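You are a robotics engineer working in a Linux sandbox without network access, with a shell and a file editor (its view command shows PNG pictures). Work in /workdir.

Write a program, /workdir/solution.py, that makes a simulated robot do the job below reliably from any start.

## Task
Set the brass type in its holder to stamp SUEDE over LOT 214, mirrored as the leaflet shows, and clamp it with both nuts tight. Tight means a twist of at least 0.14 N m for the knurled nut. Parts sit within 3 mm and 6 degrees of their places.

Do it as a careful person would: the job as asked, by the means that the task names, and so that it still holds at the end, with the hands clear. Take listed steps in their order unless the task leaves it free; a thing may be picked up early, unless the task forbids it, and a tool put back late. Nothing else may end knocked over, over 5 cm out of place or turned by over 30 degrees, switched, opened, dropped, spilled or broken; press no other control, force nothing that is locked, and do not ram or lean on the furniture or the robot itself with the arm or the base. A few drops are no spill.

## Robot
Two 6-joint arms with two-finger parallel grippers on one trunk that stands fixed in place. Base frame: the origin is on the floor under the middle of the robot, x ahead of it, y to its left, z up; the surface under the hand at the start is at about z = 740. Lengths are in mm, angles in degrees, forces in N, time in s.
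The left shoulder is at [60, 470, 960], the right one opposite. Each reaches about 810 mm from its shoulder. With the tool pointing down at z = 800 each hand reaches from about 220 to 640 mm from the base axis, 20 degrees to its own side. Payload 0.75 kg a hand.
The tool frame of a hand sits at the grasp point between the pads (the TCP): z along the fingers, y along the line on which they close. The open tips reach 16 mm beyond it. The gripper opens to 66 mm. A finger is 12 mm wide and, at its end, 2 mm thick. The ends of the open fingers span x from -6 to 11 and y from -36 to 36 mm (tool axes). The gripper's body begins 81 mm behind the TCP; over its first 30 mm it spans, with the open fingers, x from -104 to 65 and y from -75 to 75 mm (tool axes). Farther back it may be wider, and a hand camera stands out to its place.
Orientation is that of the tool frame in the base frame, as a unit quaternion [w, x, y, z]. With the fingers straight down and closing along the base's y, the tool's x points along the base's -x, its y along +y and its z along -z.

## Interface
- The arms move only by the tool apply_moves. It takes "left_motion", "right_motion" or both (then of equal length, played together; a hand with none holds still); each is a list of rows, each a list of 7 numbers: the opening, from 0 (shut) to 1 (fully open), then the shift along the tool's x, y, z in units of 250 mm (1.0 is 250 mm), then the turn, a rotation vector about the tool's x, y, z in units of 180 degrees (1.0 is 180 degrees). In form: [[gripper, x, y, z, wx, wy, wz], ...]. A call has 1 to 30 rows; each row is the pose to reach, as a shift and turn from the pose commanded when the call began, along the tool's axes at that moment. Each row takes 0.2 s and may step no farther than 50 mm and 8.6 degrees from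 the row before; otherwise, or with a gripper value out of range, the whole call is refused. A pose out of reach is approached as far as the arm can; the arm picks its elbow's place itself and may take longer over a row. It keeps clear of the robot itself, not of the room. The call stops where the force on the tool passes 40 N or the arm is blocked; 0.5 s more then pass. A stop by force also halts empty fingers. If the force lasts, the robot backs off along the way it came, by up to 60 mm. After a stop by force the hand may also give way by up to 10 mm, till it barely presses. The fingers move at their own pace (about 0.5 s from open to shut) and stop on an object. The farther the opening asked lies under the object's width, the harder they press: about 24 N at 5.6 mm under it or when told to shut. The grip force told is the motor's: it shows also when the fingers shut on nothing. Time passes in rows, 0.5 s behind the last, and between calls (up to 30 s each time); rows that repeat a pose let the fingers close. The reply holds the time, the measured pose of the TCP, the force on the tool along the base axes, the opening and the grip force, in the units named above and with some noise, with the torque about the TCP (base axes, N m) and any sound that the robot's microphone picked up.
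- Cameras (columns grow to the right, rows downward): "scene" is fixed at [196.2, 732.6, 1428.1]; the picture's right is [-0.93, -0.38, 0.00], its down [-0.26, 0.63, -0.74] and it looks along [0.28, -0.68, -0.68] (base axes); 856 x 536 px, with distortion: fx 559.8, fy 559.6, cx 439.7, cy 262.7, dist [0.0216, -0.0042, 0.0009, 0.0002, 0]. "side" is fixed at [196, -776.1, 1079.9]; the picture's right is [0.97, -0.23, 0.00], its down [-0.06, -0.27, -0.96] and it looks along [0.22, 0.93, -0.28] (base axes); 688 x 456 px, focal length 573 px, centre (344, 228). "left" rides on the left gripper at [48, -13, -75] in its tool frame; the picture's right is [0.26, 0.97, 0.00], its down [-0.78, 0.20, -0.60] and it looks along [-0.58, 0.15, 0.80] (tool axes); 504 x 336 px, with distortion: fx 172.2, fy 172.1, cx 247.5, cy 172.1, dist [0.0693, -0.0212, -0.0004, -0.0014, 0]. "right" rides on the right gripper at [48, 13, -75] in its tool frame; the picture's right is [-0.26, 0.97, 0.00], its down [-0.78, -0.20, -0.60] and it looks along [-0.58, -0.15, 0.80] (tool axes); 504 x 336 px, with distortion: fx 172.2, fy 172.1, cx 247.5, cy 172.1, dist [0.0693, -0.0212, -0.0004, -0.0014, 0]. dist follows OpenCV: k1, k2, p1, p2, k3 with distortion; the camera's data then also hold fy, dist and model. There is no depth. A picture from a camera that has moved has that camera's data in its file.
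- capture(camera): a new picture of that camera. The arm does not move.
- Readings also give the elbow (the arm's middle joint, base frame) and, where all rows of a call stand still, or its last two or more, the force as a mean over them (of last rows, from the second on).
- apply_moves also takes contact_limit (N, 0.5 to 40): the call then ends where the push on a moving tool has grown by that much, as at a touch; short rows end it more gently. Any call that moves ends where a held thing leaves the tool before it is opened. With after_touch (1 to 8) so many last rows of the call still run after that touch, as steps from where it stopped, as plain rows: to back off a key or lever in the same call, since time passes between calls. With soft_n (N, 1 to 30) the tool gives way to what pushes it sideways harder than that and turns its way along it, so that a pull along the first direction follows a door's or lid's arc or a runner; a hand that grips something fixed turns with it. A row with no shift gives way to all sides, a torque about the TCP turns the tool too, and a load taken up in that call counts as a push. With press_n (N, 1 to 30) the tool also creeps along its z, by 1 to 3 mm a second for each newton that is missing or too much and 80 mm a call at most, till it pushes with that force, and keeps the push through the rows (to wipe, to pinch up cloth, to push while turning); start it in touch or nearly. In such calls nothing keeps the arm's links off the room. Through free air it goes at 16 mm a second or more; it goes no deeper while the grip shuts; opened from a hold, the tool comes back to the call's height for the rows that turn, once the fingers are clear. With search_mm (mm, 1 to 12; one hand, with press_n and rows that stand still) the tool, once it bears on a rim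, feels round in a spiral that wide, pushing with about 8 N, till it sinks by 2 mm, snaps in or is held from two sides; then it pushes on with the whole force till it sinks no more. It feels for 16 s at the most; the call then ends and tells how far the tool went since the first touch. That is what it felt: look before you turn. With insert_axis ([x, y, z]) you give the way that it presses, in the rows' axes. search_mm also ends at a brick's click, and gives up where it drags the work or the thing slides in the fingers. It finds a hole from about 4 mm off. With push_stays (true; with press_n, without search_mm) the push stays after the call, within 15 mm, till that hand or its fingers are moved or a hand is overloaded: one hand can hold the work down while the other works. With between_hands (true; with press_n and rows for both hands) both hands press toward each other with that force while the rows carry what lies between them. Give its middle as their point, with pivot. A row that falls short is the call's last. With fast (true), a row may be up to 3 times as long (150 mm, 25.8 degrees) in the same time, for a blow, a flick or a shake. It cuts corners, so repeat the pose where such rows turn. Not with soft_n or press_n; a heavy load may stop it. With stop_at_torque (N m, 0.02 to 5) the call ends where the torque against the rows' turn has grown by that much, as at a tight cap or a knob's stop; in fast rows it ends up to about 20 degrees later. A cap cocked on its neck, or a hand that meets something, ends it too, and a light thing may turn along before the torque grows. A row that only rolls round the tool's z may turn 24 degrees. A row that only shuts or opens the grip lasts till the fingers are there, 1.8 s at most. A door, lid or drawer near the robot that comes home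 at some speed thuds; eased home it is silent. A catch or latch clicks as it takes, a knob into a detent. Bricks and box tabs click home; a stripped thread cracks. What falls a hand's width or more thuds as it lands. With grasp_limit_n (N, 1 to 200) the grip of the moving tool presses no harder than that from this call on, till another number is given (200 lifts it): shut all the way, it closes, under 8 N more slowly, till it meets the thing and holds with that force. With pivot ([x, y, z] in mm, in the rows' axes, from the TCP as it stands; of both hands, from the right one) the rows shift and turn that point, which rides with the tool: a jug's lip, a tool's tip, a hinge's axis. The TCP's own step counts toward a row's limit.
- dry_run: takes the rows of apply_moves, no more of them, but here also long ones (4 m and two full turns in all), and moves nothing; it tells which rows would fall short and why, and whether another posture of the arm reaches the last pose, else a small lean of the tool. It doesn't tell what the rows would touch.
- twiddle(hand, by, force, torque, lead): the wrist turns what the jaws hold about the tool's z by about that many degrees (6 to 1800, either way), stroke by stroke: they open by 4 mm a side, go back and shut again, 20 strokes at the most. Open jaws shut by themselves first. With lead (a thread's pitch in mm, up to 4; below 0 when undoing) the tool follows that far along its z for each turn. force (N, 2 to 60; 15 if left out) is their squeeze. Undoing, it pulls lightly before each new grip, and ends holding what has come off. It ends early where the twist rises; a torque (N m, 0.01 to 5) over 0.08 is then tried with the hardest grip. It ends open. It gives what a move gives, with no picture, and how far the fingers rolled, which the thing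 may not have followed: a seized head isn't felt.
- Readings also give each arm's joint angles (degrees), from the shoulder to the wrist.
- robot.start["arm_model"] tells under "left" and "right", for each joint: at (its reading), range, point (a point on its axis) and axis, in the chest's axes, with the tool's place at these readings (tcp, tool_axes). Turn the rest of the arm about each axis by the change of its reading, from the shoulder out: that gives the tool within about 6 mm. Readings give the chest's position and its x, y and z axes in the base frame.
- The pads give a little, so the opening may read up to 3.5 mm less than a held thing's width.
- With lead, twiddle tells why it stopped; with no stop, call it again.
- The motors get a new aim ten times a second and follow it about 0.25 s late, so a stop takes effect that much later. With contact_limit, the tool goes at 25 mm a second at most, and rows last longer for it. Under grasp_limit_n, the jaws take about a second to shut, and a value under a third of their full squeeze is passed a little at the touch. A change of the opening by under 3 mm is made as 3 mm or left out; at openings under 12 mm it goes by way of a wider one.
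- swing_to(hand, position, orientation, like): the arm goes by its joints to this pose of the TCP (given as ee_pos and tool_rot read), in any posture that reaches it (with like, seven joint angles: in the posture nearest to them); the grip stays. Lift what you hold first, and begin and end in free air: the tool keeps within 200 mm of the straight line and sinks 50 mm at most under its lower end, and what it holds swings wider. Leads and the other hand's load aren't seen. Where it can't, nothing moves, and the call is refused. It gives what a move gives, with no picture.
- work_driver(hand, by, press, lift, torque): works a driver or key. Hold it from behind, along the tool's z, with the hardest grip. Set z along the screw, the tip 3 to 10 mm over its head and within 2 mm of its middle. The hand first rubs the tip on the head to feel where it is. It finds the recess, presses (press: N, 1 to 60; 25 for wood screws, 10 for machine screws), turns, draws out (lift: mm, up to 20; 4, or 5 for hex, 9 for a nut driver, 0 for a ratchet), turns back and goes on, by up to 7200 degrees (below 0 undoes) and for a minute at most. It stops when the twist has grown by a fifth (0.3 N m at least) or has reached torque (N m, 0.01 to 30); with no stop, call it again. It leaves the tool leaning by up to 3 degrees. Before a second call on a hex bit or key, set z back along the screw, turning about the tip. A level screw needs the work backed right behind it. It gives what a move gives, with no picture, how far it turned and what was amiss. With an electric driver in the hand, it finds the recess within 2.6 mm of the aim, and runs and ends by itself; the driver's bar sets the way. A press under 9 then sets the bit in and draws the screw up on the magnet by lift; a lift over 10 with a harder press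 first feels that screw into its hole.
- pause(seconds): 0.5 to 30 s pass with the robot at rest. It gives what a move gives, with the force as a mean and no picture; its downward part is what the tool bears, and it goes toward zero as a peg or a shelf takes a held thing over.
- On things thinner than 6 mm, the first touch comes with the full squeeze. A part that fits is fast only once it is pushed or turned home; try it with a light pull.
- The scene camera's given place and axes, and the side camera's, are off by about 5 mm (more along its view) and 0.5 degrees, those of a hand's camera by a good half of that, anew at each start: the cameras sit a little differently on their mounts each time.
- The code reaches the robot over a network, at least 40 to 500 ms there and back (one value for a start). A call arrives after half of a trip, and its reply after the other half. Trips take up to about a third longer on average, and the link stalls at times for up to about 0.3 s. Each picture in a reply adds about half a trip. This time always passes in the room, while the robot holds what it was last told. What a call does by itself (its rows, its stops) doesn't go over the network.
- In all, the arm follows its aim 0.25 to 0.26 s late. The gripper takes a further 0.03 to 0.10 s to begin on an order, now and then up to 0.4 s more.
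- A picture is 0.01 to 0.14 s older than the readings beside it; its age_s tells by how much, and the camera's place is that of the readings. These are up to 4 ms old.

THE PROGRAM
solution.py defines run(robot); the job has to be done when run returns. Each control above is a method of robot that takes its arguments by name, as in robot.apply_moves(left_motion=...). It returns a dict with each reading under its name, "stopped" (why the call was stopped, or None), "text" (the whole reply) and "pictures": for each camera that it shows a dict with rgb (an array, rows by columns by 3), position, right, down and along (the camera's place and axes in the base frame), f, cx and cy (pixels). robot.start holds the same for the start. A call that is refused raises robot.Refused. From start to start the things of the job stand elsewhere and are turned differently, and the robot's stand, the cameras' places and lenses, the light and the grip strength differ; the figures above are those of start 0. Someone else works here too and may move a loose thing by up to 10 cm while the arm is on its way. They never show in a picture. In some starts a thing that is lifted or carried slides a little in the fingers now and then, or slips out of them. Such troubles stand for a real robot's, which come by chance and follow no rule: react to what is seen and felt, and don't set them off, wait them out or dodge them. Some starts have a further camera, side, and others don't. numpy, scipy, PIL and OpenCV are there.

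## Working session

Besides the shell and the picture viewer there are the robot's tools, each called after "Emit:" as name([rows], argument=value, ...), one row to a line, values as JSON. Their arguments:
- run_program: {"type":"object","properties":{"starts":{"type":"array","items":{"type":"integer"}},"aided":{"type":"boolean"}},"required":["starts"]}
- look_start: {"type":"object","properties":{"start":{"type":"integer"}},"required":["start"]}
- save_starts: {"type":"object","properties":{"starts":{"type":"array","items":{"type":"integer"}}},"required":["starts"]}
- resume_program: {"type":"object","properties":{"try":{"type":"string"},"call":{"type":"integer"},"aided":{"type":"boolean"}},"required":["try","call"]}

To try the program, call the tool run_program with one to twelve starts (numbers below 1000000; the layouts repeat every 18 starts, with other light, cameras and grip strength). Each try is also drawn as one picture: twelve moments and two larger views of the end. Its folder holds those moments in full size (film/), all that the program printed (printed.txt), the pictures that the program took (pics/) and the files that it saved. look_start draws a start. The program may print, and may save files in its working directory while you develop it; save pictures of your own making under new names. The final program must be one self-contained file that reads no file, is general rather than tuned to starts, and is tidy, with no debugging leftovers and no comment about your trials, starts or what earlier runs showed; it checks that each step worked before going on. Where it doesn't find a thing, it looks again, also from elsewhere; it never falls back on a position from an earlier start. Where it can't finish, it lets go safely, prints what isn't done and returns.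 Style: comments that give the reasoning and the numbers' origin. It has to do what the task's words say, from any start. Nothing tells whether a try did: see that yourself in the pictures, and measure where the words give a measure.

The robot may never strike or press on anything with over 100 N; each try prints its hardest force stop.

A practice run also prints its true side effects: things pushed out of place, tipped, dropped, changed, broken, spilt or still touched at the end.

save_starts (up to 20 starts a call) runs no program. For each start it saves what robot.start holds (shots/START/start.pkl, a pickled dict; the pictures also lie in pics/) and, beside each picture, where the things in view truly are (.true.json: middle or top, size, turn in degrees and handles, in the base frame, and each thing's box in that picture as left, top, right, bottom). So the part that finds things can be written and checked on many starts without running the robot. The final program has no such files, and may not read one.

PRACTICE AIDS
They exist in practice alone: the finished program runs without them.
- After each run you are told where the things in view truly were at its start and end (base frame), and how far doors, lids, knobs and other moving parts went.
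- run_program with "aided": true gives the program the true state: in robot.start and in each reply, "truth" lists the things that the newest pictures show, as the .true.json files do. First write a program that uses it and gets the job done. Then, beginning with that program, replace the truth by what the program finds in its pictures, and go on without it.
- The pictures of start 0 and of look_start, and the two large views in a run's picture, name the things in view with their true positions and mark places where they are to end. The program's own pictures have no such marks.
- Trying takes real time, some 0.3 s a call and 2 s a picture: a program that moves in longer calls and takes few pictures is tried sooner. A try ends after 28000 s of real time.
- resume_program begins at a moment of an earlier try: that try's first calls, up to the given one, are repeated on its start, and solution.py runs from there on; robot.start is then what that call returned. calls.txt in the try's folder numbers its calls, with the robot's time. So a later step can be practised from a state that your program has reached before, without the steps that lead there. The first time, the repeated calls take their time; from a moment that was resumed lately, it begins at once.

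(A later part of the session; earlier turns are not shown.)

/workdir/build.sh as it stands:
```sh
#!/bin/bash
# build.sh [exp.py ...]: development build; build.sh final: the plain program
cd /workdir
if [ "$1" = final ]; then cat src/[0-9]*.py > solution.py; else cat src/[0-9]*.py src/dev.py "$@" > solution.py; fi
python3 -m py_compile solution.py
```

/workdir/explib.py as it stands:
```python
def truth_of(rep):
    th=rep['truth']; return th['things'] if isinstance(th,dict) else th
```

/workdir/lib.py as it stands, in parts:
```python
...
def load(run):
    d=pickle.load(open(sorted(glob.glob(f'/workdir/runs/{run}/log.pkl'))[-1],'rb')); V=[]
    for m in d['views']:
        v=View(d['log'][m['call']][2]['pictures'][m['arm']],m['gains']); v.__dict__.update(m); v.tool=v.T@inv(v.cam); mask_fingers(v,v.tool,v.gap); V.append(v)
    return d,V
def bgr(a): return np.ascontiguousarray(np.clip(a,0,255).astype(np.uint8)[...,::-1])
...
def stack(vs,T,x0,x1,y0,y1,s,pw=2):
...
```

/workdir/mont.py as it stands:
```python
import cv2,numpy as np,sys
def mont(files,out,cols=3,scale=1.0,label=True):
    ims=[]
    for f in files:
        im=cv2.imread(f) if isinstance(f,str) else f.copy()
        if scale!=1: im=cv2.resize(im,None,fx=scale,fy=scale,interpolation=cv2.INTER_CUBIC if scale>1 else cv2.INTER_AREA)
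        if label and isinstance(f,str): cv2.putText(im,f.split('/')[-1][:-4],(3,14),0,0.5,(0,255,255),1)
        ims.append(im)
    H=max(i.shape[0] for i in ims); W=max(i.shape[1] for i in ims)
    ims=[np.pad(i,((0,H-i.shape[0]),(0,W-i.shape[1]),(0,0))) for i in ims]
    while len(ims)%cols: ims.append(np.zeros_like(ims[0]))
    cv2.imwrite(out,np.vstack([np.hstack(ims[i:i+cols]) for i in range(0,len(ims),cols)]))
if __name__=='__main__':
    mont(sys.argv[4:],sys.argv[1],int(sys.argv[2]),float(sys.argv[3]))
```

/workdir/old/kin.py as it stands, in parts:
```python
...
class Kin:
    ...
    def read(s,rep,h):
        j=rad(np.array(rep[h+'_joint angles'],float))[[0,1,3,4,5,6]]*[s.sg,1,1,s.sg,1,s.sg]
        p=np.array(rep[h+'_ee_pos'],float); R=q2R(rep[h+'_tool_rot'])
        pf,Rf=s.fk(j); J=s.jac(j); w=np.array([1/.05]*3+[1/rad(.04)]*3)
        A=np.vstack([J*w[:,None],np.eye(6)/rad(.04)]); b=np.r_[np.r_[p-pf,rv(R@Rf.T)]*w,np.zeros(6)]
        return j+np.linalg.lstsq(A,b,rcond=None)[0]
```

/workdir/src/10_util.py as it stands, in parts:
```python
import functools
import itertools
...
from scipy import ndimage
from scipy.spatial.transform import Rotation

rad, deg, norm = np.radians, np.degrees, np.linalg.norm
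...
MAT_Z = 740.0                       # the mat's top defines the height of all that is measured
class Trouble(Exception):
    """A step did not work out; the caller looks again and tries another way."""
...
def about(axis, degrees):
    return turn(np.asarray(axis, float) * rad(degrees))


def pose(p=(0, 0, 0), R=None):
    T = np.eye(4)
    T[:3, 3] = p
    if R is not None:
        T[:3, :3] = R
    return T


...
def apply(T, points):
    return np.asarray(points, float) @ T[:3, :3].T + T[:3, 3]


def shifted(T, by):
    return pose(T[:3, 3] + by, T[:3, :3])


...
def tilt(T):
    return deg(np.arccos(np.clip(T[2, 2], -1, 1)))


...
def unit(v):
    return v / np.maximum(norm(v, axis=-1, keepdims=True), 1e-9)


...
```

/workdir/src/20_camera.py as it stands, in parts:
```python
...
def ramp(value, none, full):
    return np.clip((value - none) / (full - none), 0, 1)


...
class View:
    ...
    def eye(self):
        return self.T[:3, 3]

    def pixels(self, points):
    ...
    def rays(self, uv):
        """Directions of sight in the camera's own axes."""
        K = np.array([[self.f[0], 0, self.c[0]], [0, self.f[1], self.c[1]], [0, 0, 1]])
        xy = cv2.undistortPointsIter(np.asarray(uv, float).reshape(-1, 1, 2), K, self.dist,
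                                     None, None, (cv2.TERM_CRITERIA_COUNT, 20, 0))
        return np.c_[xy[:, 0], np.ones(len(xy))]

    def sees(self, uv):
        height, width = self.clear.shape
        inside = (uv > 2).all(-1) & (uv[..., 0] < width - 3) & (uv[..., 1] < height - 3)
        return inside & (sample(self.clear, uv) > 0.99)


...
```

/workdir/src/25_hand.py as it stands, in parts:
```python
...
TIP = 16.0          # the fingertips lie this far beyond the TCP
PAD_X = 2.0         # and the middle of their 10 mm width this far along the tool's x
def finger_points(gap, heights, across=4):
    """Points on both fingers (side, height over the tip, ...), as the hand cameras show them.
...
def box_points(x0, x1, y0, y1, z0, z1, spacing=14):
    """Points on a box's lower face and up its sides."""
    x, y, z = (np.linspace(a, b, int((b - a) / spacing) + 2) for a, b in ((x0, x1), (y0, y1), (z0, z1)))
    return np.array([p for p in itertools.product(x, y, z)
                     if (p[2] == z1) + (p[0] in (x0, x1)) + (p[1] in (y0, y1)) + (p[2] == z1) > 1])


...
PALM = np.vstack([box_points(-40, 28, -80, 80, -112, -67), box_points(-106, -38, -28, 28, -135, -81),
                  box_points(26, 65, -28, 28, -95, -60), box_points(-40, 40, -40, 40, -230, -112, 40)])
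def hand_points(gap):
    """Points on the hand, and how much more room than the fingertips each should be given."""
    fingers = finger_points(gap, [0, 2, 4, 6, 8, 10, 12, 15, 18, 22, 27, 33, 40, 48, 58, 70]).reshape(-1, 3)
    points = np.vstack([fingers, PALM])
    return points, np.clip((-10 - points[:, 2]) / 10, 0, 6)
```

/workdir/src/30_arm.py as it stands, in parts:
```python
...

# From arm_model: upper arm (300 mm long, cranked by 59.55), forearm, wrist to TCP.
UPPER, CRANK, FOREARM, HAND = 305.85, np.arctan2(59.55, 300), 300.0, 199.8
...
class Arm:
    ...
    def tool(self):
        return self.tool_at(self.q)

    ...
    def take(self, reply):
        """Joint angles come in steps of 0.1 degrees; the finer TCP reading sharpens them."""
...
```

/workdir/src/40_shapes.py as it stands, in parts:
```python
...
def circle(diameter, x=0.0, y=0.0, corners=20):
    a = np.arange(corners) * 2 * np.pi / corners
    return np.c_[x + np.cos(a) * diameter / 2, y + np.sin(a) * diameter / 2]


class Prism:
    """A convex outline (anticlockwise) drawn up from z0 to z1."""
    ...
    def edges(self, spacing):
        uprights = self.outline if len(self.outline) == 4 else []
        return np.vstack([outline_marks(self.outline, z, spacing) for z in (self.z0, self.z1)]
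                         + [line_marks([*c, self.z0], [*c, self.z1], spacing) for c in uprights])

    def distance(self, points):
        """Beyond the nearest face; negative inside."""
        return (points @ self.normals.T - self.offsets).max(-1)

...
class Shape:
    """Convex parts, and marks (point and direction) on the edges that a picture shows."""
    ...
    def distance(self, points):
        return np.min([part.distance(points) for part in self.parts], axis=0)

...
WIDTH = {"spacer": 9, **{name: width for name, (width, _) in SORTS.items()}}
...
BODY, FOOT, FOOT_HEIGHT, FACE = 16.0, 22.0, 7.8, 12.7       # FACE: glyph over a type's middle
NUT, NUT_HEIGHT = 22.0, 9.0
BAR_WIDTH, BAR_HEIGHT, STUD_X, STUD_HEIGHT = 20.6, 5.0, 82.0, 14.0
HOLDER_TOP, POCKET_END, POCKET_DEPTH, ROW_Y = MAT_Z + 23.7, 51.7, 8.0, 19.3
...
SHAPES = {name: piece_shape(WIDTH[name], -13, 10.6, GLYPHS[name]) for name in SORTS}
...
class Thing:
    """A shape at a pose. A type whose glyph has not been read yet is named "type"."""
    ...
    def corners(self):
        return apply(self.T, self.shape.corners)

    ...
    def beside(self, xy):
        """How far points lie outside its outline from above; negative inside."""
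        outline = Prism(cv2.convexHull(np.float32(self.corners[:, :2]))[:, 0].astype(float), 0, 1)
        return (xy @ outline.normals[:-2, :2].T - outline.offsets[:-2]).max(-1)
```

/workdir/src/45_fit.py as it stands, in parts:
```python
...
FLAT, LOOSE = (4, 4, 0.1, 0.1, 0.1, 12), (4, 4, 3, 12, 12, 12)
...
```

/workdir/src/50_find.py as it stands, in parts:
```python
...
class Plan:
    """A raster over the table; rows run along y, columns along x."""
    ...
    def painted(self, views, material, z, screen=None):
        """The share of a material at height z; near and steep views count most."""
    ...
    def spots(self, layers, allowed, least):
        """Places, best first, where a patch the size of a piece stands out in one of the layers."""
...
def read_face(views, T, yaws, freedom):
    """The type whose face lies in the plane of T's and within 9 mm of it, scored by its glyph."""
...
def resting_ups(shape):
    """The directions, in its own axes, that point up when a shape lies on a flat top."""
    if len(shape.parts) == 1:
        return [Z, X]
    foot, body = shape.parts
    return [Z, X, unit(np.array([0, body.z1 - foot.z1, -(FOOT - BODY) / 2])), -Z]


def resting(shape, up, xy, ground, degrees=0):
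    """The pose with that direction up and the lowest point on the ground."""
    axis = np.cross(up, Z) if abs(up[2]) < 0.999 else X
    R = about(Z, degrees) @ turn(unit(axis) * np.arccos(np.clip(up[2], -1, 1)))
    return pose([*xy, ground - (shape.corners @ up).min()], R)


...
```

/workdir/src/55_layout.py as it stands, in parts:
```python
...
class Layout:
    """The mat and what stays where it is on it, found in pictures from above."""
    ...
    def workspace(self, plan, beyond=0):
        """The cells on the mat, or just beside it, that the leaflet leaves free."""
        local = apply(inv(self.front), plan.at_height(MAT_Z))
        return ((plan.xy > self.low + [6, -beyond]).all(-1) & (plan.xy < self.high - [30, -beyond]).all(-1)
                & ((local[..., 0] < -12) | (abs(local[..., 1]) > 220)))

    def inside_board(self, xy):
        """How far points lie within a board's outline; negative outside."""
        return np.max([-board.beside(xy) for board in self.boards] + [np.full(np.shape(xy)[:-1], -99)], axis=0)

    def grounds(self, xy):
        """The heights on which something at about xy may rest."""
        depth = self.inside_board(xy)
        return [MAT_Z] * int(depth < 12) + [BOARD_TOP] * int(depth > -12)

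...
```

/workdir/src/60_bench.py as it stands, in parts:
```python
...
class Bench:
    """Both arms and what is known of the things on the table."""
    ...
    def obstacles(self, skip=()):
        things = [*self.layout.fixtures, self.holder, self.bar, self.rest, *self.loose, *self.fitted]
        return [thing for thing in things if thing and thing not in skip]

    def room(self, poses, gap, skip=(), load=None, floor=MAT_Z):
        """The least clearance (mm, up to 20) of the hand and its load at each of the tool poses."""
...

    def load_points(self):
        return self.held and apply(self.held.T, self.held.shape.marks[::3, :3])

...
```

```bash
cd /workdir && python3 - <<'EOF'
s=open('src/25_hand.py').read()
s=s.replace('''    return np.array([p for p in itertools.product(x, y, z)
                     if (p[2] == z1) + (p[0] in (x0, x1)) + (p[1] in (y0, y1)) + (p[2] == z1) > 1])''','''    return np.array([p for p in itertools.product(x, y, z)
                     if p[2] == z1 or (p[0] in (x0, x1) and p[1] in (y0, y1))])''').replace("up its sides","up its corners")
open('src/25_hand.py','w').write(s)
exec(open('/workdir/lib.py').read())
print(hand_points(66)[0].shape)
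d,V=load('014_start0')
for name,kw,rep in d['log'][:5]:
    print(name,{k:(v if k not in('left_motion','right_motion') else len(v)) for k,v in kw.items()},list(rep))
rep=d['log'][3][2]; print(rep['text'])
print({k:v for k,v in d['log'][5][2]['pictures']['left'].items() if k!='rgb'})
print(d['log'][0][2]['arm_model']['left'])
v=V[3]; print(np.median(v.rgb[v.classes['mat']>0],axis=0))
for k in ('gold','red','blue','black','grey','wood'):
    print(k,[np.median(v.rgb[v.classes[k]>250],axis=0) for v in V[4:6] if (v.classes[k]>250).sum()>30])
EOF
```

```text
(466, 3)
start {} ['stopped', 'text', 'time_s', 'left_ee_pos', 'left_tool_rot', 'left_wrist_force', 'left_moment', 'left_finger_gap', 'left_grip_force', 'left_joint angles', 'left_elbow', 'right_ee_pos', 'right_tool_rot', 'right_wrist_force', 'right_moment', 'right_finger_gap', 'right_grip_force', 'right_joint angles', 'right_elbow', 'chest position', 'chest axes', 'truth', 'pictures', 'arm_model']
swing_to {'hand': 'left', 'position': [373.1427721479582, 189.02789630117553, 1030.8485157737505], 'orientation': [0.005158682543344885, 0.0006327905008551974, 0.9999753410568548, -0.0047228009513247534], 'like': [41.9, 12.7, 0.0, 81.1, 0.0, 87.0, 41.8]} ['stopped', 'text', 'time_s', 'left_ee_pos', 'left_tool_rot', 'left_wrist_force', 'left_moment', 'left_finger_gap', 'left_grip_force', 'left_joint angles', 'left_elbow', 'right_ee_pos', 'right_tool_rot', 'right_wrist_force', 'right_moment', 'right_finger_gap', 'right_grip_force', 'right_joint angles', 'right_elbow', 'chest position', 'chest axes', 'truth', 'pictures']
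swing_to {'hand': 'right', 'position': [379.7900945475082, -175.97564023647038, 989.2699334734334], 'orientation': [0.007166220431331667, -0.0003377276069935671, 0.9999560788491234, 0.006030886956227462], 'like': [42.6, 16.0, 0.0, 84.4, 0.0, 80.2, 42.5]} ['stopped', 'text', 'time_s', 'left_ee_pos', 'left_tool_rot', 'left_wrist_force', 'left_moment', 'left_finger_gap', 'left_grip_force', 'left_joint angles', 'left_elbow', 'right_ee_pos', 'right_tool_rot', 'right_wrist_force', 'right_moment', 'right_finger_gap', 'right_grip_force', 'right_joint angles', 'right_elbow', 'chest position', 'chest axes', 'truth', 'pictures']
apply_moves {'right_motion': 10} ['stopped', 'text', 'time_s', 'left_ee_pos', 'left_tool_rot', 'left_wrist_force', 'left_moment', 'left_finger_gap', 'left_grip_force', 'left_joint angles', 'left_elbow', 'right_ee_pos', 'right_tool_rot', 'right_wrist_force', 'right_moment', 'right_finger_gap', 'right_grip_force', 'right_joint angles', 'right_elbow', "right joints allow a turn about the tool's z of", 'chest position', 'chest axes', 'truth', 'pictures']
apply_moves {'left_motion': 10} ['stopped', 'text', 'time_s', 'left_ee_pos', 'left_tool_rot', 'left_wrist_force', 'left_moment', 'left_finger_gap', 'left_grip_force', 'left_joint angles', 'left_elbow', 'right_ee_pos', 'right_tool_rot', 'right_wrist_force', 'right_moment', 'right_finger_gap', 'right_grip_force', 'right_joint angles', 'right_elbow', "left joints allow a turn about the tool's z of", 'chest position', 'chest axes', 'truth', 'pictures']
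time_s: 4.7
left_ee_pos: [372.8, 188.9, 1020.3]
left_tool_rot: [-0.005, 0.0, 1.0, 0.004]
left_wrist_force: [-1.6, 0.4, -2.0]
left_moment: [-0.01, -0.13, 0.0]
left_finger_gap: 65.9
left_grip_force: 0.0
left_joint angles: [41.9, 12.7, 0.0, 81.1, 0.0, 87.1, 41.8]
left_elbow: [151.8, 386.9, 1239.9]
right_ee_pos: [250.4, -409.9, 930.7]
right_tool_rot: [-0.001, 0.001, 1.0, 0.0]
right_wrist_force: [9.5, 3.1, 1.4]
right_moment: [-0.04, 0.44, -0.01]
right_finger_gap: 65.9
right_grip_force: 0.0
right_joint angles: [17.6, -24.8, 0.0, 139.8, 0.0, 65.1, 17.6]
right_elbow: [-8.1, -492.0, 1257.0]
right joints allow a turn about the tool's z of: [150.0, -190.0]
chest position: [0.1, -0.0, 960.0]
chest axes: [[1.0, 0.0, 0.0], [0.0, 1.0, 0.0], [0.0, 0.0, 1.0]]
{'position': array([292.6, 385.6, 964.6]), 'right': array([-0.26,  0.97, -0.  ]), 'down': array([0.78, 0.21, 0.6 ]), 'along': array([ 0.58,  0.15, -0.8 ]), 'f': 172.2, 'cx': 247.5, 'cy': 172.1, 'fy': 172.1, 'dist': array([ 0.07, -0.02, -0.  , -0.  ,  0.  ]), 'model': 'radial', 'age_s': 0.044}
{'at': [41.92, 12.69, 0.0, 81.14, -0.05, 87.02, 41.84], 'range': [[-175.0, 175.0], [-104.0, 70.0], [0.0, 0.0], [2.0, 178.0], [-175.0, 175.0], [-105.0, 126.0], [-175.0, 175.0]], 'point': [[60.0, 470.0, -48.0], [60.0, 470.0, 0.0], [60.0, 470.0, 0.0], [152.2, 387.2, 279.6], [300.7, 253.8, 266.2], [375.0, 187.2, 259.6], [373.9, 188.3, 154.8]], 'axis': [[0.0, 0.0, -1.0], [0.6681, 0.7441, 0.0], [0.0, 0.0, 0.0], [0.6681, 0.7441, 0.0], [-0.7424, 0.6666, 0.0668], [0.6681, 0.744, 0.0008], [0.0105, -0.0106, 0.9999]], 'slides': [False, False, False, False, False, False, False], 'tcp': [372.9, 189.3, 59.8], 'tool_axes': [[-1.0, 0.0006, 0.0097], [0.0007, 0.9999, 0.0105], [-0.0097, 0.0106, -0.9999]]}
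[ 78.93  98.   122.09]
gold [array([51.25, 44.  , 17.84], dtype=float32), array([119.93,  99.5 ,  35.69], dtype=float32)]
red [array([178.35,  77.  ,  73.72], dtype=float32), array([177.32,  80.  ,  77.01], dtype=float32)]
blue [array([ 62.53,  89.  , 140.87], dtype=float32), array([ 70.72, 101.  , 159.65], dtype=float32)]
black [array([22.55, 22.  , 21.6 ], dtype=float32), array([25.62, 25.  , 24.42], dtype=float32)]
grey [array([156.82, 156.  , 149.32], dtype=float32), array([166.05, 168.  , 165.29], dtype=float32)]
wood [array([173.23, 148.  , 113.63], dtype=float32), array([202.95, 174.  , 134.29], dtype=float32)]
```

```bash
cd /workdir && ./build.sh explib.py exp5.py
```

```text
(no output)
```

Emit:
run_program(starts=[0], aided=true)

```text
start 0: the program ran to its end; ended at 183 s after 75 calls; force stops 0; side effects: none; picture: runs/015_start0/film.png
truly, at the start (base frame, mm): type holder middle [375.0, 50.0, 759.0], turned -8.0 degrees; brass type middle [342.0, -41.0, 753.0], turned 138.0 degrees; brass type middle [538.0, 245.0, 753.0], turned 177.0 degrees; brass type middle [587.0, -142.0, 753.0], turned -11.0 degrees; brass type middle [541.0, 339.0, 753.0], turned -7.0 degrees; brass type middle [281.0, 394.0, 753.0], turned -89.0 degrees; brass type middle [315.0, -152.0, 753.0], turned -3.0 degrees; brass type middle [329.0, 293.0, 753.0], turned 4.0 degrees; brass type middle [521.0, -95.0, 753.0], turned -120.0 degrees; spacer block middle [484.0, 307.0, 750.0], turned -131.0 degrees; brass type middle [308.0, 201.0, 753.0], turned -166.0 degrees; brass type middle [512.0, -155.0, 753.0], turned 16.0 degrees; brass type middle [363.0, 155.0, 753.0], turned 41.0 degrees; clamp bar middle [535.0, 70.0, 758.0], turned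 -90.0 degrees; knurled nut middle [467.0, 413.0, 751.0], turned -118.0 degrees; knurled nut middle [388.0, -304.0, 744.0], turned 95.0 degrees
truly, at the end (base frame, mm): type holder middle [375.0, 50.0, 759.0], turned -8.0 degrees; brass type middle [342.0, -41.0, 753.0], turned 138.0 degrees; brass type middle [538.0, 245.0, 753.0], turned 177.0 degrees; brass type middle [587.0, -142.0, 753.0], turned -11.0 degrees; brass type middle [541.0, 339.0, 753.0], turned -7.0 degrees; brass type middle [281.0, 394.0, 753.0], turned -89.0 degrees; brass type middle [315.0, -152.0, 753.0], turned -3.0 degrees; brass type middle [329.0, 293.0, 753.0], turned 4.0 degrees; brass type middle [521.0, -95.0, 753.0], turned -120.0 degrees; spacer block middle [484.0, 307.0, 750.0], turned -131.0 degrees; brass type middle [308.0, 201.0, 753.0], turned -166.0 degrees; brass type middle [512.0, -155.0, 753.0], turned 16.0 degrees; brass type middle [363.0, 155.0, 753.0], turned 41.0 degrees; clamp bar middle [535.0, 70.0, 758.0], turned -90.0 degrees; knurled nut middle [467.0, 413.0, 751.0], turned -118.0 degrees; knurled nut middle [388.0, -304.0, 744.0], turned 95.0 degrees
```

```bash
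cd /workdir && tail -n 12 runs/015*/say.txt
```

```text
[75 182s] views 33 located 31 sim 182.0 165.7 cpu 12.977101468
[75 182s] off [-18.81  30.4    0.  ] holder [376.34  53.51 763.46] -8.4 [375.0, 50.0, 759.0] -8.0 0.58 bar 0.49
[75 182s] S:20 d1.0 s0.93; U:22 d0.4 s0.96; E:19 d0.6 s0.96; D:22 d1.2 s0.97; MISSED brass type [281.0, 394.0, 753.0]; L:15 d1.2 s0.96; O:18 d0.5 s0.96; T:16 d0.9 s0.92; spacer:9 d1.0 s0.55 T104/104; 2:15 d0.2 s0.96; 1:12 d0.9 s0.96; 4:17 d0.8 s0.95; nut:22 d1.4 s0.48 T55/50; nut:22 d1.1 s0.68; EXTRA B [ 392.71 -248.28  762.98] 0.93; EXTRA 7 [441.01 223.94 762.99] 0.97
```

```bash
cd /workdir && cat > m16.py <<'EOF'
exec(open('/workdir/lib.py').read())
d,V=load('015_start0'); s=d['dump']['state']; L=s['layout']; print(L['low'],L['high'])
V=V[:20]
im=stack(V,pose([0,0,752]),200,780,-350,520,1.0,4)
im=bgr(im)
for v in V: cv2.circle(im,(int(v.eye[0]-200),int(520-v.eye[1])),3,(0,0,255),-1)
cv2.imwrite('o.png',cv2.rotate(im,cv2.ROTATE_90_COUNTERCLOCKWISE))
print([(v.tool[:3,3].round(),v.located is not None) for v in V[:9]])
EOF
python3 m16.py
```

```text
[ 243.1  -267.65] [713.1  468.35]
[(array([323., 428., 890.]), False), (array([372., 396., 879.]), True), (array([419., 323., 866.]), True), (array([350., 258., 880.]), True), (array([400., 219., 891.]), True), (array([331., 109., 883.]), True), (array([399.,  96., 901.]), True), (array([409., 209., 870.]), True), (array([422., 387., 871.]), True)]
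```

View /workdir/o.png

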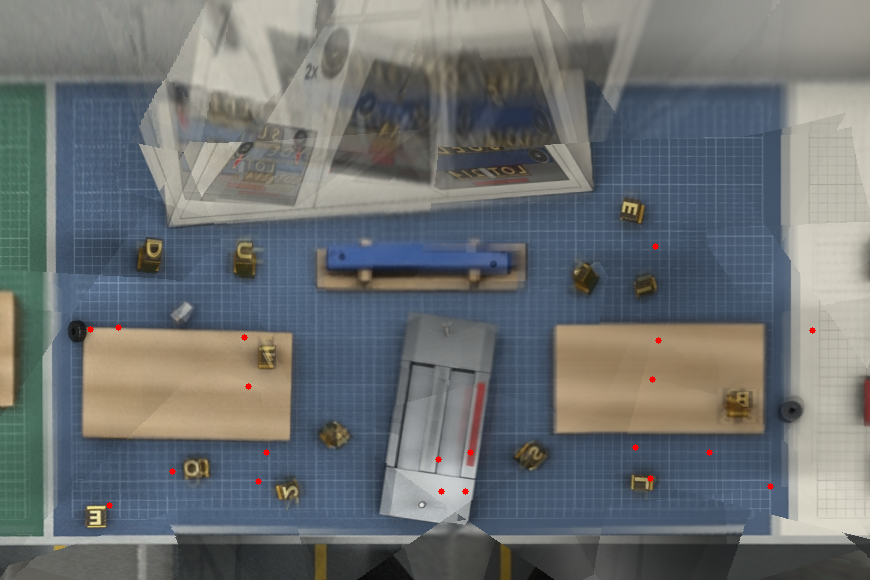

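```bash
cd /workdir && cat >> lib.py <<'EOF'
def thing_of(t):
    if t is None: return None
    if t['name'] in SHAPES: return Thing(t['name'],t['T'],score=t['score'])
    parts=[Prism(*p) for p in t['parts']]
    return Thing(t['name'],t['T'],Shape(parts,[p.edges(5) if t['name']=='type' else p.edges(200) for p in parts]),t['score'])
def bench_of(d,key='state',robot=None):
    s=d['dump'][key]
    class R: start=d['log'][0][2]
    b=Bench(robot or R)
    for a,f,si in zip(b.arms,s['fits'],s['sight']): a.fit=f.copy(); a.sightings=list(si)
    L=b.layout=Layout.__new__(Layout); L.__dict__.update(s['layout']); L.fixtures=[thing_of(t) for t in L.fixtures]
    L.leaflet=L.fixtures[0]; L.boards=[t for t in L.fixtures if t.name=='board']
    b.holder,b.bar,b.rest=(thing_of(s[k]) for k in ('holder','bar','rest'))
    b.loose=[thing_of(t) for t in s['loose']]; b.fitted=[thing_of(t) for t in s['fitted']]
    return b
EOF
cat > m16.py <<'EOF'
exec(open('/workdir/lib.py').read())
d,V=load('015_start0'); b=bench_of(d); self=b; views=V[:20]
plan = Plan(self.layout.low - [30, 80], self.layout.high + [0, 80], 2.0)
free = self.layout.workspace(plan, 45)
sh=[plan.painted(views,'gold',752,self.layout.leaflet)]
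print(np.array(plan.spots(sh,free,.05)))
xy=np.array([262,424.])
near = sorted(views, key=lambda view: norm(view.eye - [*xy, MAT_Z]))
near = [view for view in near if view.sees(view.pixels([[*xy, MAT_Z + 20]]))[0]][:4]
t=read_face(near,pose([*xy,753]),range(0,360,10),FLAT); print(t.name,t.score,t.at)
for i,v in enumerate(V[18:]):
    r=v.rays([[247,90]])[0]@v.T[:3,:3].T; print(i,v.eye,v.eye+r*(754-v.eye[2])/r[2],v.located is not None)
EOF
python3 m16.py
```

```text
[[ 373.1  -215.65]
 [ 499.1   -65.65]
 [ 513.1   276.35]
 [ 523.1   372.35]
 [ 567.1  -117.65]
 [ 313.1   320.35]
 [ 341.1   192.35]
 [ 493.1  -127.65]
 [ 419.1   254.35]
 [ 291.1   234.35]
 [ 299.1  -127.65]
 [ 323.1   -17.65]
 [ 255.1   424.35]
 [ 271.1   422.35]]
E 0.9620319086563399 [263.16 423.59 752.98]
0 [ 533.63 -135.38  921.68] [ 575.31 -128.85  754.  ] True
1 [452.5  401.03 881.66] [566.56 455.91 754.  ] True
2 [404.66 440.66 884.44] [459.93 469.16 754.  ] True
3 [497.79 379.35 861.3 ] [487.92 497.66 754.  ] True
4 [501.69 496.35 906.37] [469.17 503.86 754.  ] True
5 [ 330.09 -324.03  874.85] [ 397.   -321.43  754.  ] True
6 [ 365.52 -205.07  882.62] [ 386.41 -212.67  754.  ] False
7 [ 465.11 -252.04  865.2 ] [ 349.6  -240.17  754.  ] True
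8 [ 320.64 -208.43  866.2 ] [ 281.71 -256.48  754.  ] True
9 [ 215.6  -169.67  859.1 ] [ 211.27 -245.56  754.  ] True
10 [ 183.77 -255.99  862.11] [ 265.51 -257.75  754.  ] True
11 [ 290.8  -314.01  853.64] [ 249.73 -227.94  754.  ] True
12 [405.14 354.81 873.77] [457.19 370.09 754.  ] True
13 [492.91 240.84 841.89] [503.   341.37 754.  ] True
14 [527.55 384.75 878.14] [466.67 300.24 754.  ] True
```

```bash
cd /workdir && cat > src/65_plan.py <<'EOF'


# ---------------------------------------------------------------- planning how to move a thing

LEANS = np.arange(0, 360, 7.5)      # the directions of approach about a line of closing
APPROACH, RELEASE = 12.0, 7.0       # how much wider than a thing the fingers come and go
EXTRA_MOVE = 3.0                    # the cost of a move; a lean of 30 degrees costs 1
PALM_CORNERS = PALM[ConvexHull(PALM).vertices]


def pinches(thing):
    """Where the pads may take a thing: line of closing, middle and width, in its own axes."""
    if thing.name == "nut":
        return [(about(Z, a) @ Y, 0 * Z, NUT) for a in range(0, 360, 20)]
    if thing.name == "bar":         # beyond the rows, for no finger fits between bar and type
        return [(s * Y, x * X, BAR_WIDTH) for s in (1, -1) for x in (-68, 68)]
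    body = thing.shape.parts[1]
    middle, width = Z * (body.z0 + body.z1) / 2, 2 * body.outline[1, 0] + 0.4
    return [(s * axis, middle, size) for axis, size in ((Y, BODY), (X, width)) for s in (1, -1)]


def approach_line(T):
    """The steepest way out of a tool pose that keeps to the plane of the pads."""
    return unit(Z - T[2, 1] * T[:3, 1])


class Move:
    """An arm takes a thing of that width at tool pose `grasp` (in the thing's axes) to `target`."""

    def __init__(self, arm, grasp, width, target, final):
        self.arm, self.grasp, self.width, self.target, self.final = arm, grasp, width, target, final


class Planner:
    """The cheapest chain of moves that takes a thing to one of its goals.

    Far places can be reached only with a leaning hand, and a piece that lies on its side must
    be stood up, so a thing may have to be put down on a free spot and taken anew. The states
    are its present pose, the goals and a set of such resting poses; a grip joins two states if
    it is within reach at both. Clearances are checked only along the best chain.
    """

    def __init__(self, bench, thing, goals, lean_cost=1.0):
        self.bench, self.thing = bench, thing
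        self.states = np.array([thing.T, *goals, *self.resting_poses()])
        self.final = np.isin(np.arange(len(self.states)), 1 + np.arange(len(goals)))
        self.grips = [(arm, pose(middle, np.array([np.cross(Z, axis), axis, -Z]).T @ about(Y, lean)), width)
                      for arm in bench.arms for axis, middle, width in pinches(thing) for lean in LEANS]
        self.frames = np.array([frame for _, frame, _ in self.grips])
        self.of_arm = [np.array([grip[0] is arm for grip in self.grips]) for arm in bench.arms]

        # Taken askew, a thing turns flat to the pads. Put down tipped, it falls onto its base,
        # as long as it stays 8 degrees short of toppling.
        size = np.ptp(thing.shape.corners, axis=0)
        tips = [a for a in LEANS[1:7] if a <= deg(np.arctan2(size[0], size[2])) - 8]
        rolls = (8, 16, 24) if thing.name == "bar" else (12,)
        everywhere = self.costs(self.states, np.eye(3))
        self.take, self.put = everywhere.copy(), everywhere
        self.put[self.final] *= lean_cost
        self.put[0] = np.inf
        self.roll, self.tip = np.zeros(len(self.grips)), np.zeros(self.put.shape)
        for a in (*rolls, *np.negative(rolls)):
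            cost = self.costs(self.states[:1], about(X, a))[0] + abs(a) / 12
            self.roll[cost < self.take[0]], self.take[0] = a, np.minimum(cost, self.take[0])
        spare = 1 + len(goals)
        level = everywhere[spare:].reshape(len(self.states) - spare, len(self.grips) // len(LEANS), len(LEANS)).copy()
        for a in (*tips, *np.negative(tips)):
            cost = np.roll(level, -round(a / LEANS[1]), 2).reshape(self.put[spare:].shape) + abs(a) / 15
            self.tip[spare:][cost < self.put[spare:]] = a
            self.put[spare:] = np.minimum(cost, self.put[spare:])
        if len(bench.arms) > 1 and bench.active:
            self.take[0] += 0.2 * ~self.of_arm[bench.arms.index(bench.active)]

    def resting_poses(self):
        if self.thing.name == "bar":
            return []
        shape, lying = self.thing.shape, tilt(self.thing.T) > 20
        if self.thing.name == "nut":
            ups, yaws = [Z, -Z], range(0, 360, 20)
        else:
            _, end, side, _ = resting_ups(shape)
            ups, yaws = [Z] + lying * [end, -end, side, side * [1, -1, 1]], range(0, 360, 30)
        return [resting(shape, up, spot[:2], spot[2], degrees)
                for spot in self.bench.free_spots(self.thing) for up in ups for degrees in yaws]

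    def costs(self, states, twist):
        """For each state and grip, with the tool turned by `twist`: lean and nearness of limits."""
        T = states[:, None] @ self.frames @ pose(R=twist) @ pose([-PAD_X, 0, 3 - TIP])
        cost = np.full(T.shape[:2], np.inf)
        for arm, own in zip(self.bench.arms, self.of_arm):
            steep = own & (T[..., 2, 2] < -np.cos(rad(53)))
            low, high = T[steep], T[steep] + pose(45 * Z) - np.eye(4)
            slack = np.minimum(arm.slack(low), arm.slack(high))
            palm = (low[:, 2, :3] @ PALM_CORNERS.T).min(1) + low[:, 2, 3] - MAT_Z
            lean = deg(np.arccos(-low[:, 2, 2].clip(-1, 1)))
            cost[steep] = np.where((slack > 0) & (palm > 7),
                                   (lean / 30) ** 2 + ramp(slack, 10, 0) + 2 * ramp(palm, 25, 7), np.inf)
        return cost

    def best_chain(self):
        """(from, grip, to) for each move, by value iteration; empty if there is none."""
        to_go = np.where(self.final, 0, np.inf)
        for _ in range(5):
            holding = (self.put + to_go[:, None]).min(0)
            to_go = np.where(self.final, 0, (self.take + holding).min(1) + EXTRA_MOVE)
        chain, state = [], 0
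        while np.isfinite(to_go[0]) and not self.final[state]:
            grip = np.argmin(self.take[state] + holding)
            chain.append((state, grip, np.argmin(self.put[:, grip] + to_go)))
            state = chain[-1][2]
        return chain

    def clearances(self, poses, gaps):
        """The least room round the hand on its way into each of the tool poses."""
        way = [shifted(T, approach_line(T) * height) for T in poses for height in (0, 5, 12, 22, 40)]
        return np.min([self.bench.room(way, gap, [self.thing]) for gap in gaps], 0).reshape(-1, 5).min(1)

    def detail(self, start, grip, end):
        """Places the fingertips for a move; returns it, and what its two ends cost in clearance."""
        arm, frame, width = self.grips[grip]
        shape, target = self.thing.shape, self.states[end]
        if self.tip[end, grip]:
            R = about((target @ frame)[:3, 1], self.tip[end, grip]) @ target[:3, :3]
            sunk = (shape.corners @ target[2, :3]).min() - (shape.corners @ R[2]).min()
            target = pose(target[:3, 3] + sunk * Z, R)
        offsets = np.array(list(itertools.product((0, -2, 2, -4, 4), (0,), (4.5, 3.2, 2, 0.5, -1))))
        tips = [pose(offset - [PAD_X, 0, TIP]) for offset in offsets]
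        askew = pose(R=about(X, self.roll[grip] if start == 0 else 0))
        held, taken = frame @ tips, frame @ askew @ tips
        fingers = hand_points(width + 3)[0]
        own = np.array([shape.distance(apply(T, fingers)).min() for T in held]) > 1.4
        rooms = np.array([self.clearances(self.states[start] @ taken, (width + 3, width + APPROACH)),
                          self.clearances(target @ held, (width + 2, width + RELEASE))])
        tight = np.where((rooms > 0.6) & own, 2 * ramp(rooms, 3, 0) ** 2, np.inf)
        loose_hold = (offsets[:, 0] / 5) ** 2 + ((4.5 - offsets[:, 2]) / 4) ** 2
        best = np.argmin(tight.sum(0) + loose_hold)
        total = tight[:, best].sum() + loose_hold[best]
        blame = tight.min(1) if np.isinf(tight.min(1)).any() else np.array([total, 0])
        return Move(arm, taken[best], width, target, self.final[end]), blame

    def first_move(self):
        moves = {}
        while len(moves) < 600:
            chain = self.best_chain()
            if not chain:
                break
            unchecked = [link for link in chain if link not in moves]
            if not unchecked:
                return moves[chain[0]]
            for start, grip, end in unchecked:
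                moves[start, grip, end], blame = self.detail(start, grip, end)
                self.take[start, grip] += blame[0]
                self.put[end, grip] += blame[1]
        raise Trouble(f"no way was found to move the {self.thing.name}")
EOF
python3 - <<'EOF'
s=open('/workdir/src/10_util.py').read()
s=s.replace("from scipy.spatial.transform","from scipy.spatial import ConvexHull\nfrom scipy.spatial.transform").replace("import functools","import copy\nimport functools")
open('/workdir/src/10_util.py','w').write(s)
s=open('/workdir/src/60_bench.py').read()
s=s.replace('''    def load_points(self):''','''    def free_spots(self, moving):
        """Places with room for a piece and the fingers, closest together where both arms reach."""
        layout = self.layout
        xy = Plan(layout.low + 35, layout.high - 35, 8.0).xy.reshape(-1, 2)
        others = [thing for thing in self.obstacles([moving]) if thing.name != "board"]
        depth = layout.inside_board(xy)
        xy = xy[(np.min([thing.beside(xy) for thing in others], 0) > 32) & ((depth > 22) | (depth < -30))]
        reach = np.max([norm(xy - arm.shoulder[:2], axis=1) for arm in self.arms], 0)
        spots = []
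        for point in xy[np.argsort(reach)]:
            if len(spots) < 12 and all(norm(point - spot[:2]) > 36 + 6 * len(spots) for spot in spots):
                spots.append(np.array([*point, layout.grounds(point)[0]]))
        return spots

    def load_points(self):''')
open('/workdir/src/60_bench.py','w').write(s)
EOF
cat > m17.py <<'EOF'
exec(open('/workdir/lib.py').read())
d,V=load('015_start0'); b=bench_of(d)
ROWS=(("S","U","E","D","E"),("L","O","T","spacer","2","1","4"))
for row,y in zip(ROWS,(ROW_Y,-ROW_Y)):
    x=POCKET_END
    for name in row:
        th=next((t for t in b.loose if t.name==name),None); x-=WIDTH[name]
        goal=b.holder.T@pose([x+WIDTH[name]/2,y,-POCKET_DEPTH-SHAPES[name].corners[:,2].min()])
        if th is None: continue
        t0=time.time(); P=Planner(b,th,[goal]); t1=time.time(); m=P.first_move(); ch=P.best_chain()
        print(name,th.at,[(P.grips[g][0].name[0],P.states[e][:2,3].round(),round(180-tilt(P.states[s]@P.frames[g])),round(180-tilt(P.states[e]@P.frames[g])),P.tip[e,g],round(P.take[s,g],1),round(P.put[e,g],1)) for s,g,e in ch],apply(m.grasp,[PAD_X,0,TIP]),round(t1-t0,1),round(time.time()-t1,1))
        b.loose.remove(th); b.fitted.append(Thing(name,goal))
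EOF
python3 m17.py | sed 's/np.float64//g; s/array//g'
```

```text
Traceback (most recent call last):
  File "/workdir/m17.py", line 10, in <module>
    t0=time.time(); P=Planner(b,th,[goal]); t1=time.time(); m=P.first_move(); ch=P.best_chain()
                      ~~~~~~~^^^^^^^^^^^^^
  File "/workdir/src/65_plan.py", line 45, in __init__
    self.states = np.array([thing.T, *goals, *self.resting_poses()])
                                              ~~~~~~~~~~~~~~~~~~^^
  File "/workdir/src/65_plan.py", line 82, in resting_poses
    ups, yaws = [Z] + lying * [end, -end, side, side * [1, -1, 1]], range(0, 360, 30)
                      ~~~~~~^~~~~~~~~~~~~~~~~~~~~~~~~~~~~~~~~~~~~~
TypeError: can't multiply sequence by non-int of type 'numpy.bool'
```

```bash
cd /workdir && sed -i 's/ups, yaws = \[Z\] + lying \* \[end, -end, side, side \* \[1, -1, 1\]\], range(0, 360, 30)/ups, yaws = [Z, end, -end, side, side * [1, -1, 1]] if lying else [Z], range(0, 360, 30)/' src/65_plan.py && python3 m17.py | sed 's/np.float64//g; s/array//g'
```

```text
S [324.12 -10.8  753.04] [('l', ([402.,  97.]), 7, 7, (0.0), (0.1), (0.1))] [-0.59  0.   -1.76] 0.1 0.0
U [519.48 275.17 753.01] [('l', ([381., 100.]), 8, 7, (0.0), (0.3), (0.1))] [-0.59  0.   -1.76] 0.1 0.6
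E [ 568.71 -111.99  753.03] [('r', ([278.,  -1.]), 15, 15, (0.0), (0.7), (0.2)), ('l', ([361., 103.]), 0, 0, (0.0), (0.2), (0.0))] [ 1.16  0.   -1.65] 0.1 5.5
D [523.35 369.77 752.97] [('l', ([340., 106.]), 15, 15, (0.0), (1.5), (0.3))] [ 0.81  0.67 -0.32] 0.1 1.4
L [ 297.24 -122.06  753.01] [('r', ([398.,  58.]), 15, 15, (0.0), (0.4), (0.2))] [ 0.    0.83 -0.39] 0.1 0.1
O [310.65 323.51 753.06] [('l', ([382.,  61.]), 0, 0, (0.0), (0.2), (0.0))] [-2.   0.  -1.8] 0.1 0.7
T [502.97 -64.22 752.98] [('r', ([278.,  -1.]), 8, 8, (0.0), (0.1), (0.1)), ('l', ([365.,  63.]), 0, 0, (0.0), (0.4), (0.0))] [-0.59  0.   -1.76] 0.1 12.1
spacer [466.1  337.69 749.95] [('l', ([326.,  -1.]), 1, 1, (0.0), (0.1), (0.2)), ('r', ([374., -65.]), 37, 67, (15.0), (2.4), (4.8)), ('r', ([353.,  65.]), 8, 8, (0.0), (0.9), (0.5))] [ 0.   -4.35  4.96] 0.2 20.5
2 [289.36 231.51 752.96] [('l', ([341.,  67.]), 8, 8, (0.0), (0.3), (0.1))] [-1.4   0.   -2.02] 0.1 1.0
1 [ 493.9  -125.15  752.96] [('r', ([328.,  69.]), 8, 8, (0.0), (0.6), (0.2))] [-1.4   0.   -2.02] 0.1 0.9
4 [344.89 185.74 753.01] [('l', ([313.,  71.]), 0, 0, (0.0), (0.3), (0.0))] [-2.   0.  -1.8] 0.1 0.9
```

```bash
cd /workdir && python3 - <<'EOF'
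s=open('/workdir/src/65_plan.py').read()
a=s.index('class Move:')
s=s[:a]+'''class Move:
    """An arm takes a thing of that width at tool pose `grasp` (in the thing's axes) to `target`."""

    def __init__(self, arm, grasp, width, target, final):
        self.arm, self.grasp, self.width, self.target, self.final = arm, grasp, width, target, final


class Planner:
    """The cheapest chain of moves that takes a thing to one of its goals.

    Far places can be reached only with a leaning hand, and a piece that lies on its side must
    be stood up, so a thing may have to be put down on a free spot and taken anew. The states
    are its present pose, the goals and a set of such resting poses; a grip joins two states if
    it is within reach at both. Clearances are checked only along the best chain.
    """

    def __init__(self, bench, thing, goals, lean_cost=1.0):
        self.bench, self.thing = bench, thing
        self.states = np.array([thing.T, *goals, *self.resting_poses()])
        self.final = np.isin(np.arange(len(self.states)), 1 + np.arange(len(goals)))
        self.grips = [(arm, pose(middle, np.array([np.cross(Z, axis), axis, -Z]).T @ about(Y, lean)), width)
                      for arm in bench.arms for axis, middle, width in pinches(thing) for lean in LEANS]
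        self.frames = np.array([frame for _, frame, _ in self.grips])
        self.checked = {}

        level = self.costs(self.states, np.eye(3))
        self.take, self.put = level.copy(), level.copy()
        self.roll, self.tip = np.zeros(len(self.grips)), np.zeros(level.shape)
        # Taken a little askew, a thing turns flat to the pads.
        for degrees in (-24, -16, -8, 8, 16, 24) if thing.name == "bar" else (-12, 12):
            cost = self.costs(self.states[:1], about(X, degrees))[0] + abs(degrees) / 12
            self.roll[cost < self.take[0]], self.take[0] = degrees, np.minimum(cost, self.take[0])
        # Put down tipped about the line of closing, it falls onto its base, if that leaves
        # 8 degrees to toppling. The tool then stands as for a neighbouring lean.
        size = np.ptp(thing.shape.corners, axis=0)
        limit = deg(np.arctan2(np.where(abs(self.frames[:, 1, 1]) > 0.5, size[0], size[1]), size[2])) - 8
        for steps in range(-6, 7):
            cost = np.roll(level.reshape(-1, len(LEANS)), -steps, 1).reshape(level.shape) + abs(steps) / 2
            better = (cost < self.put) & (abs(steps) * LEANS[1] <= limit) & ~self.final[:, None]
            self.tip[better], self.put[better] = steps * LEANS[1], cost[better]
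        self.put[0] = np.inf
        self.put[self.final] *= lean_cost
        self.take[0] += [0.2 * (arm is not bench.active) for arm, _, _ in self.grips]

    def resting_poses(self):
        if self.thing.name == "bar":
            return []
        shape = self.thing.shape
        if self.thing.name == "nut":
            ups, yaws = [Z, -Z], range(0, 360, 20)
        else:
            _, end, side, _ = resting_ups(shape)
            ups = [Z, end, -end, side, side * [1, -1, 1]] if tilt(self.thing.T) > 20 else [Z]
            yaws = range(0, 360, 30)
        return [resting(shape, up, spot[:2], spot[2], degrees)
                for spot in self.bench.free_spots(self.thing) for up in ups for degrees in yaws]

    def costs(self, states, twist):
        """For each state and grip, with the tool turned by `twist`: lean and nearness of limits."""
        T = states[:, None] @ (self.frames @ pose(R=twist) @ pose([-PAD_X, 0, 3 - TIP]))
        cost = np.full(T.shape[:2], np.inf)
        for arm in self.bench.arms:
            steep = (T[..., 2, 2] < -np.cos(rad(53))) & [grip[0] is arm for grip in self.grips]
            low = T[steep]
            slack = np.minimum(arm.slack(low), arm.slack(pose(45 * Z) @ low))
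            palm = (low[:, 2, :3] @ PALM_CORNERS.T).min(1) + low[:, 2, 3] - MAT_Z
            lean = deg(np.arccos(-low[:, 2, 2].clip(-1, 1)))
            cost[steep] = np.where((slack > 0) & (palm > 7),
                                   (lean / 30) ** 2 + ramp(slack, 10, 0) + 2 * ramp(palm, 25, 7), np.inf)
        return cost

    def best_chain(self):
        """(from, grip, to) for each move, by value iteration; empty if there is none."""
        to_go = np.where(self.final, 0, np.inf)
        for _ in range(5):
            holding = (self.put + to_go[:, None]).min(0)
            to_go = np.where(self.final, 0, (self.take + holding).min(1) + EXTRA_MOVE)
        chain, state = [], 0
        while np.isfinite(to_go[0]) and not self.final[state]:
            grip = np.argmin(self.take[state] + holding)
            chain.append((state, grip, np.argmin(self.put[:, grip] + to_go)))
            state = chain[-1][2]
        return chain

    def target(self, state, grip):
        T, corners = self.states[state], self.thing.shape.corners
        R = about((T @ self.frames[grip])[:3, 1], self.tip[state, grip]) @ T[:3, :3]
        return pose(T[:3, 3] + Z * ((corners @ T[2, :3]).min() - (corners @ R[2]).min()), R)

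    def grasps(self, grip, askew):
        """The tool's poses in the thing's axes for each of the fingertips' places."""
        frame = self.frames[grip] @ pose(R=about(X, self.roll[grip] * askew))
        return frame @ [pose(place - [PAD_X, 0, TIP]) for place in FINGERTIPS]

    def crowding(self, taking, state, grip):
        """What each place of the fingertips costs at one end of a move; the best is charged once."""
        if (taking, state, grip) not in self.checked:
            width, grasps = self.grips[grip][2], self.grasps(grip, taking and state == 0)
            poses = (self.states[state] if taking else self.target(state, grip)) @ grasps
            wide = width + (APPROACH if taking else RELEASE)
            fingers = finger_points(width + 3, range(0, 24, 2)).reshape(-1, 3)
            usable = np.array([self.thing.shape.distance(apply(T, fingers)).min() > 1.4
                               for T in self.grasps(grip, False)])       # off the piece's own foot
            room = np.where(usable, 20.0, 0)
            for height, gap in ((0, wide), (0, width + 2), (7, wide), (18, wide), (40, wide)):
                if (room > 0.6).any():
                    raised = pose(approach_line(poses[0]) * height) @ poses[room > 0.6]
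                    room[room > 0.6] = np.minimum(room[room > 0.6], self.bench.room(raised, gap, [self.thing]))
            cost = np.where(room > 0.6, 2 * ramp(room, 3, 0) ** 2, np.inf) + LOOSE_HOLD
            (self.take if taking else self.put)[state, grip] += max(cost.min() - 0.3, 0)
            self.checked[taking, state, grip] = cost
        return self.checked[taking, state, grip]

    def first_move(self):
        while len(self.checked) < 1500:
            chain, known = self.best_chain(), len(self.checked)
            if not chain:
                break
            costs = [self.crowding(True, start, grip) + self.crowding(False, end, grip)
                     for start, grip, end in chain]
            blocked = [link for link, cost in zip(chain, costs) if np.isinf(cost.min())]
            if len(self.checked) == known and blocked:      # each end is free, but not for one hold
                self.put[blocked[0][2], blocked[0][1]] = np.inf
            elif len(self.checked) == known:
                _, grip, end = chain[0]
                arm, _, width = self.grips[grip]
                return Move(arm, self.grasps(grip, True)[costs[0].argmin()], width,
                            self.target(end, grip), self.final[end])
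        raise Trouble(f"no way was found to move the {self.thing.name}")
'''
s=s.replace('''PALM_CORNERS =''','''# Places of the fingertips against the middle of a pinch: to the side of it, and past it.
FINGERTIPS = np.array(list(itertools.product((0, -2, 2, -4, 4), (0,), (4.5, 3.2, 2, 0.5, -1))))
LOOSE_HOLD = (FINGERTIPS[:, 0] / 7) ** 2 + ((4.5 - FINGERTIPS[:, 2]) / 6) ** 2
PALM_CORNERS =''')
open('/workdir/src/65_plan.py','w').write(s)
EOF
sed -i 's/round(180-tilt(P.states\[e\]@P.frames\[g\]))/round(180-tilt(P.target(e,g)@P.frames[g]))/' m17.py; python3 m17.py | sed 's/np.float64//g; s/array//g'
```

```text
S [324.12 -10.8  753.04] [('l', ([402.,  97.]), 7, 7, (0.0), (0.3), (0.1))] [-0.59  0.   -1.76] 0.1 0.0
U [519.48 275.17 753.01] [('l', ([381., 100.]), 8, 7, (0.0), (0.3), (0.1))] [-0.59  0.   -1.76] 0.0 0.2
E [ 568.71 -111.99  753.03] [('r', ([278.,  -1.]), 15, 15, (0.0), (0.9), (0.2)), ('l', ([361., 103.]), 0, 0, (0.0), (0.0), (0.0))] [ 1.16  0.   -1.65] 0.0 0.2
D [523.35 369.77 752.97] [('l', ([340., 106.]), 22, 23, (0.0), (1.2), (0.6))] [-1.08  0.    0.09] 0.0 0.3
L [ 297.24 -122.06  753.01] [('r', ([398.,  58.]), 15, 15, (0.0), (0.4), (0.2))] [ 0.    0.83 -0.39] 0.0 0.0
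O [310.65 323.51 753.06] [('l', ([382.,  61.]), 0, 0, (0.0), (0.2), (0.0))] [-2.   0.  -1.8] 0.0 0.0
T [502.97 -64.22 752.98] [('r', ([278.,  -1.]), 8, 8, (0.0), (0.3), (0.1)), ('l', ([365.,  63.]), 0, 0, (0.0), (0.0), (0.0))] [-0.59  0.   -1.76] 0.0 0.4
spacer [466.1  337.69 749.95] [('l', ([374., -65.]), 22, 45, (-37.5), (1.1), (6.0)), ('r', ([353.,  65.]), 8, 8, (0.0), (0.1), (1.0))] [ 0.   -4.46  3.21] 0.1 0.4
2 [289.36 231.51 752.96] [('l', ([341.,  67.]), 0, 0, (0.0), (0.2), (0.0))] [-2.   0.  -1.8] 0.0 0.1
1 [ 493.9  -125.15  752.96] [('r', ([328.,  69.]), 8, 8, (0.0), (0.3), (0.3))] [-1.4   0.   -2.02] 0.0 0.1
4 [344.89 185.74 753.01] [('l', ([313.,  71.]), 0, 0, (0.0), (0.2), (0.0))] [-2.   0.  -1.8] 0.1 0.0
```

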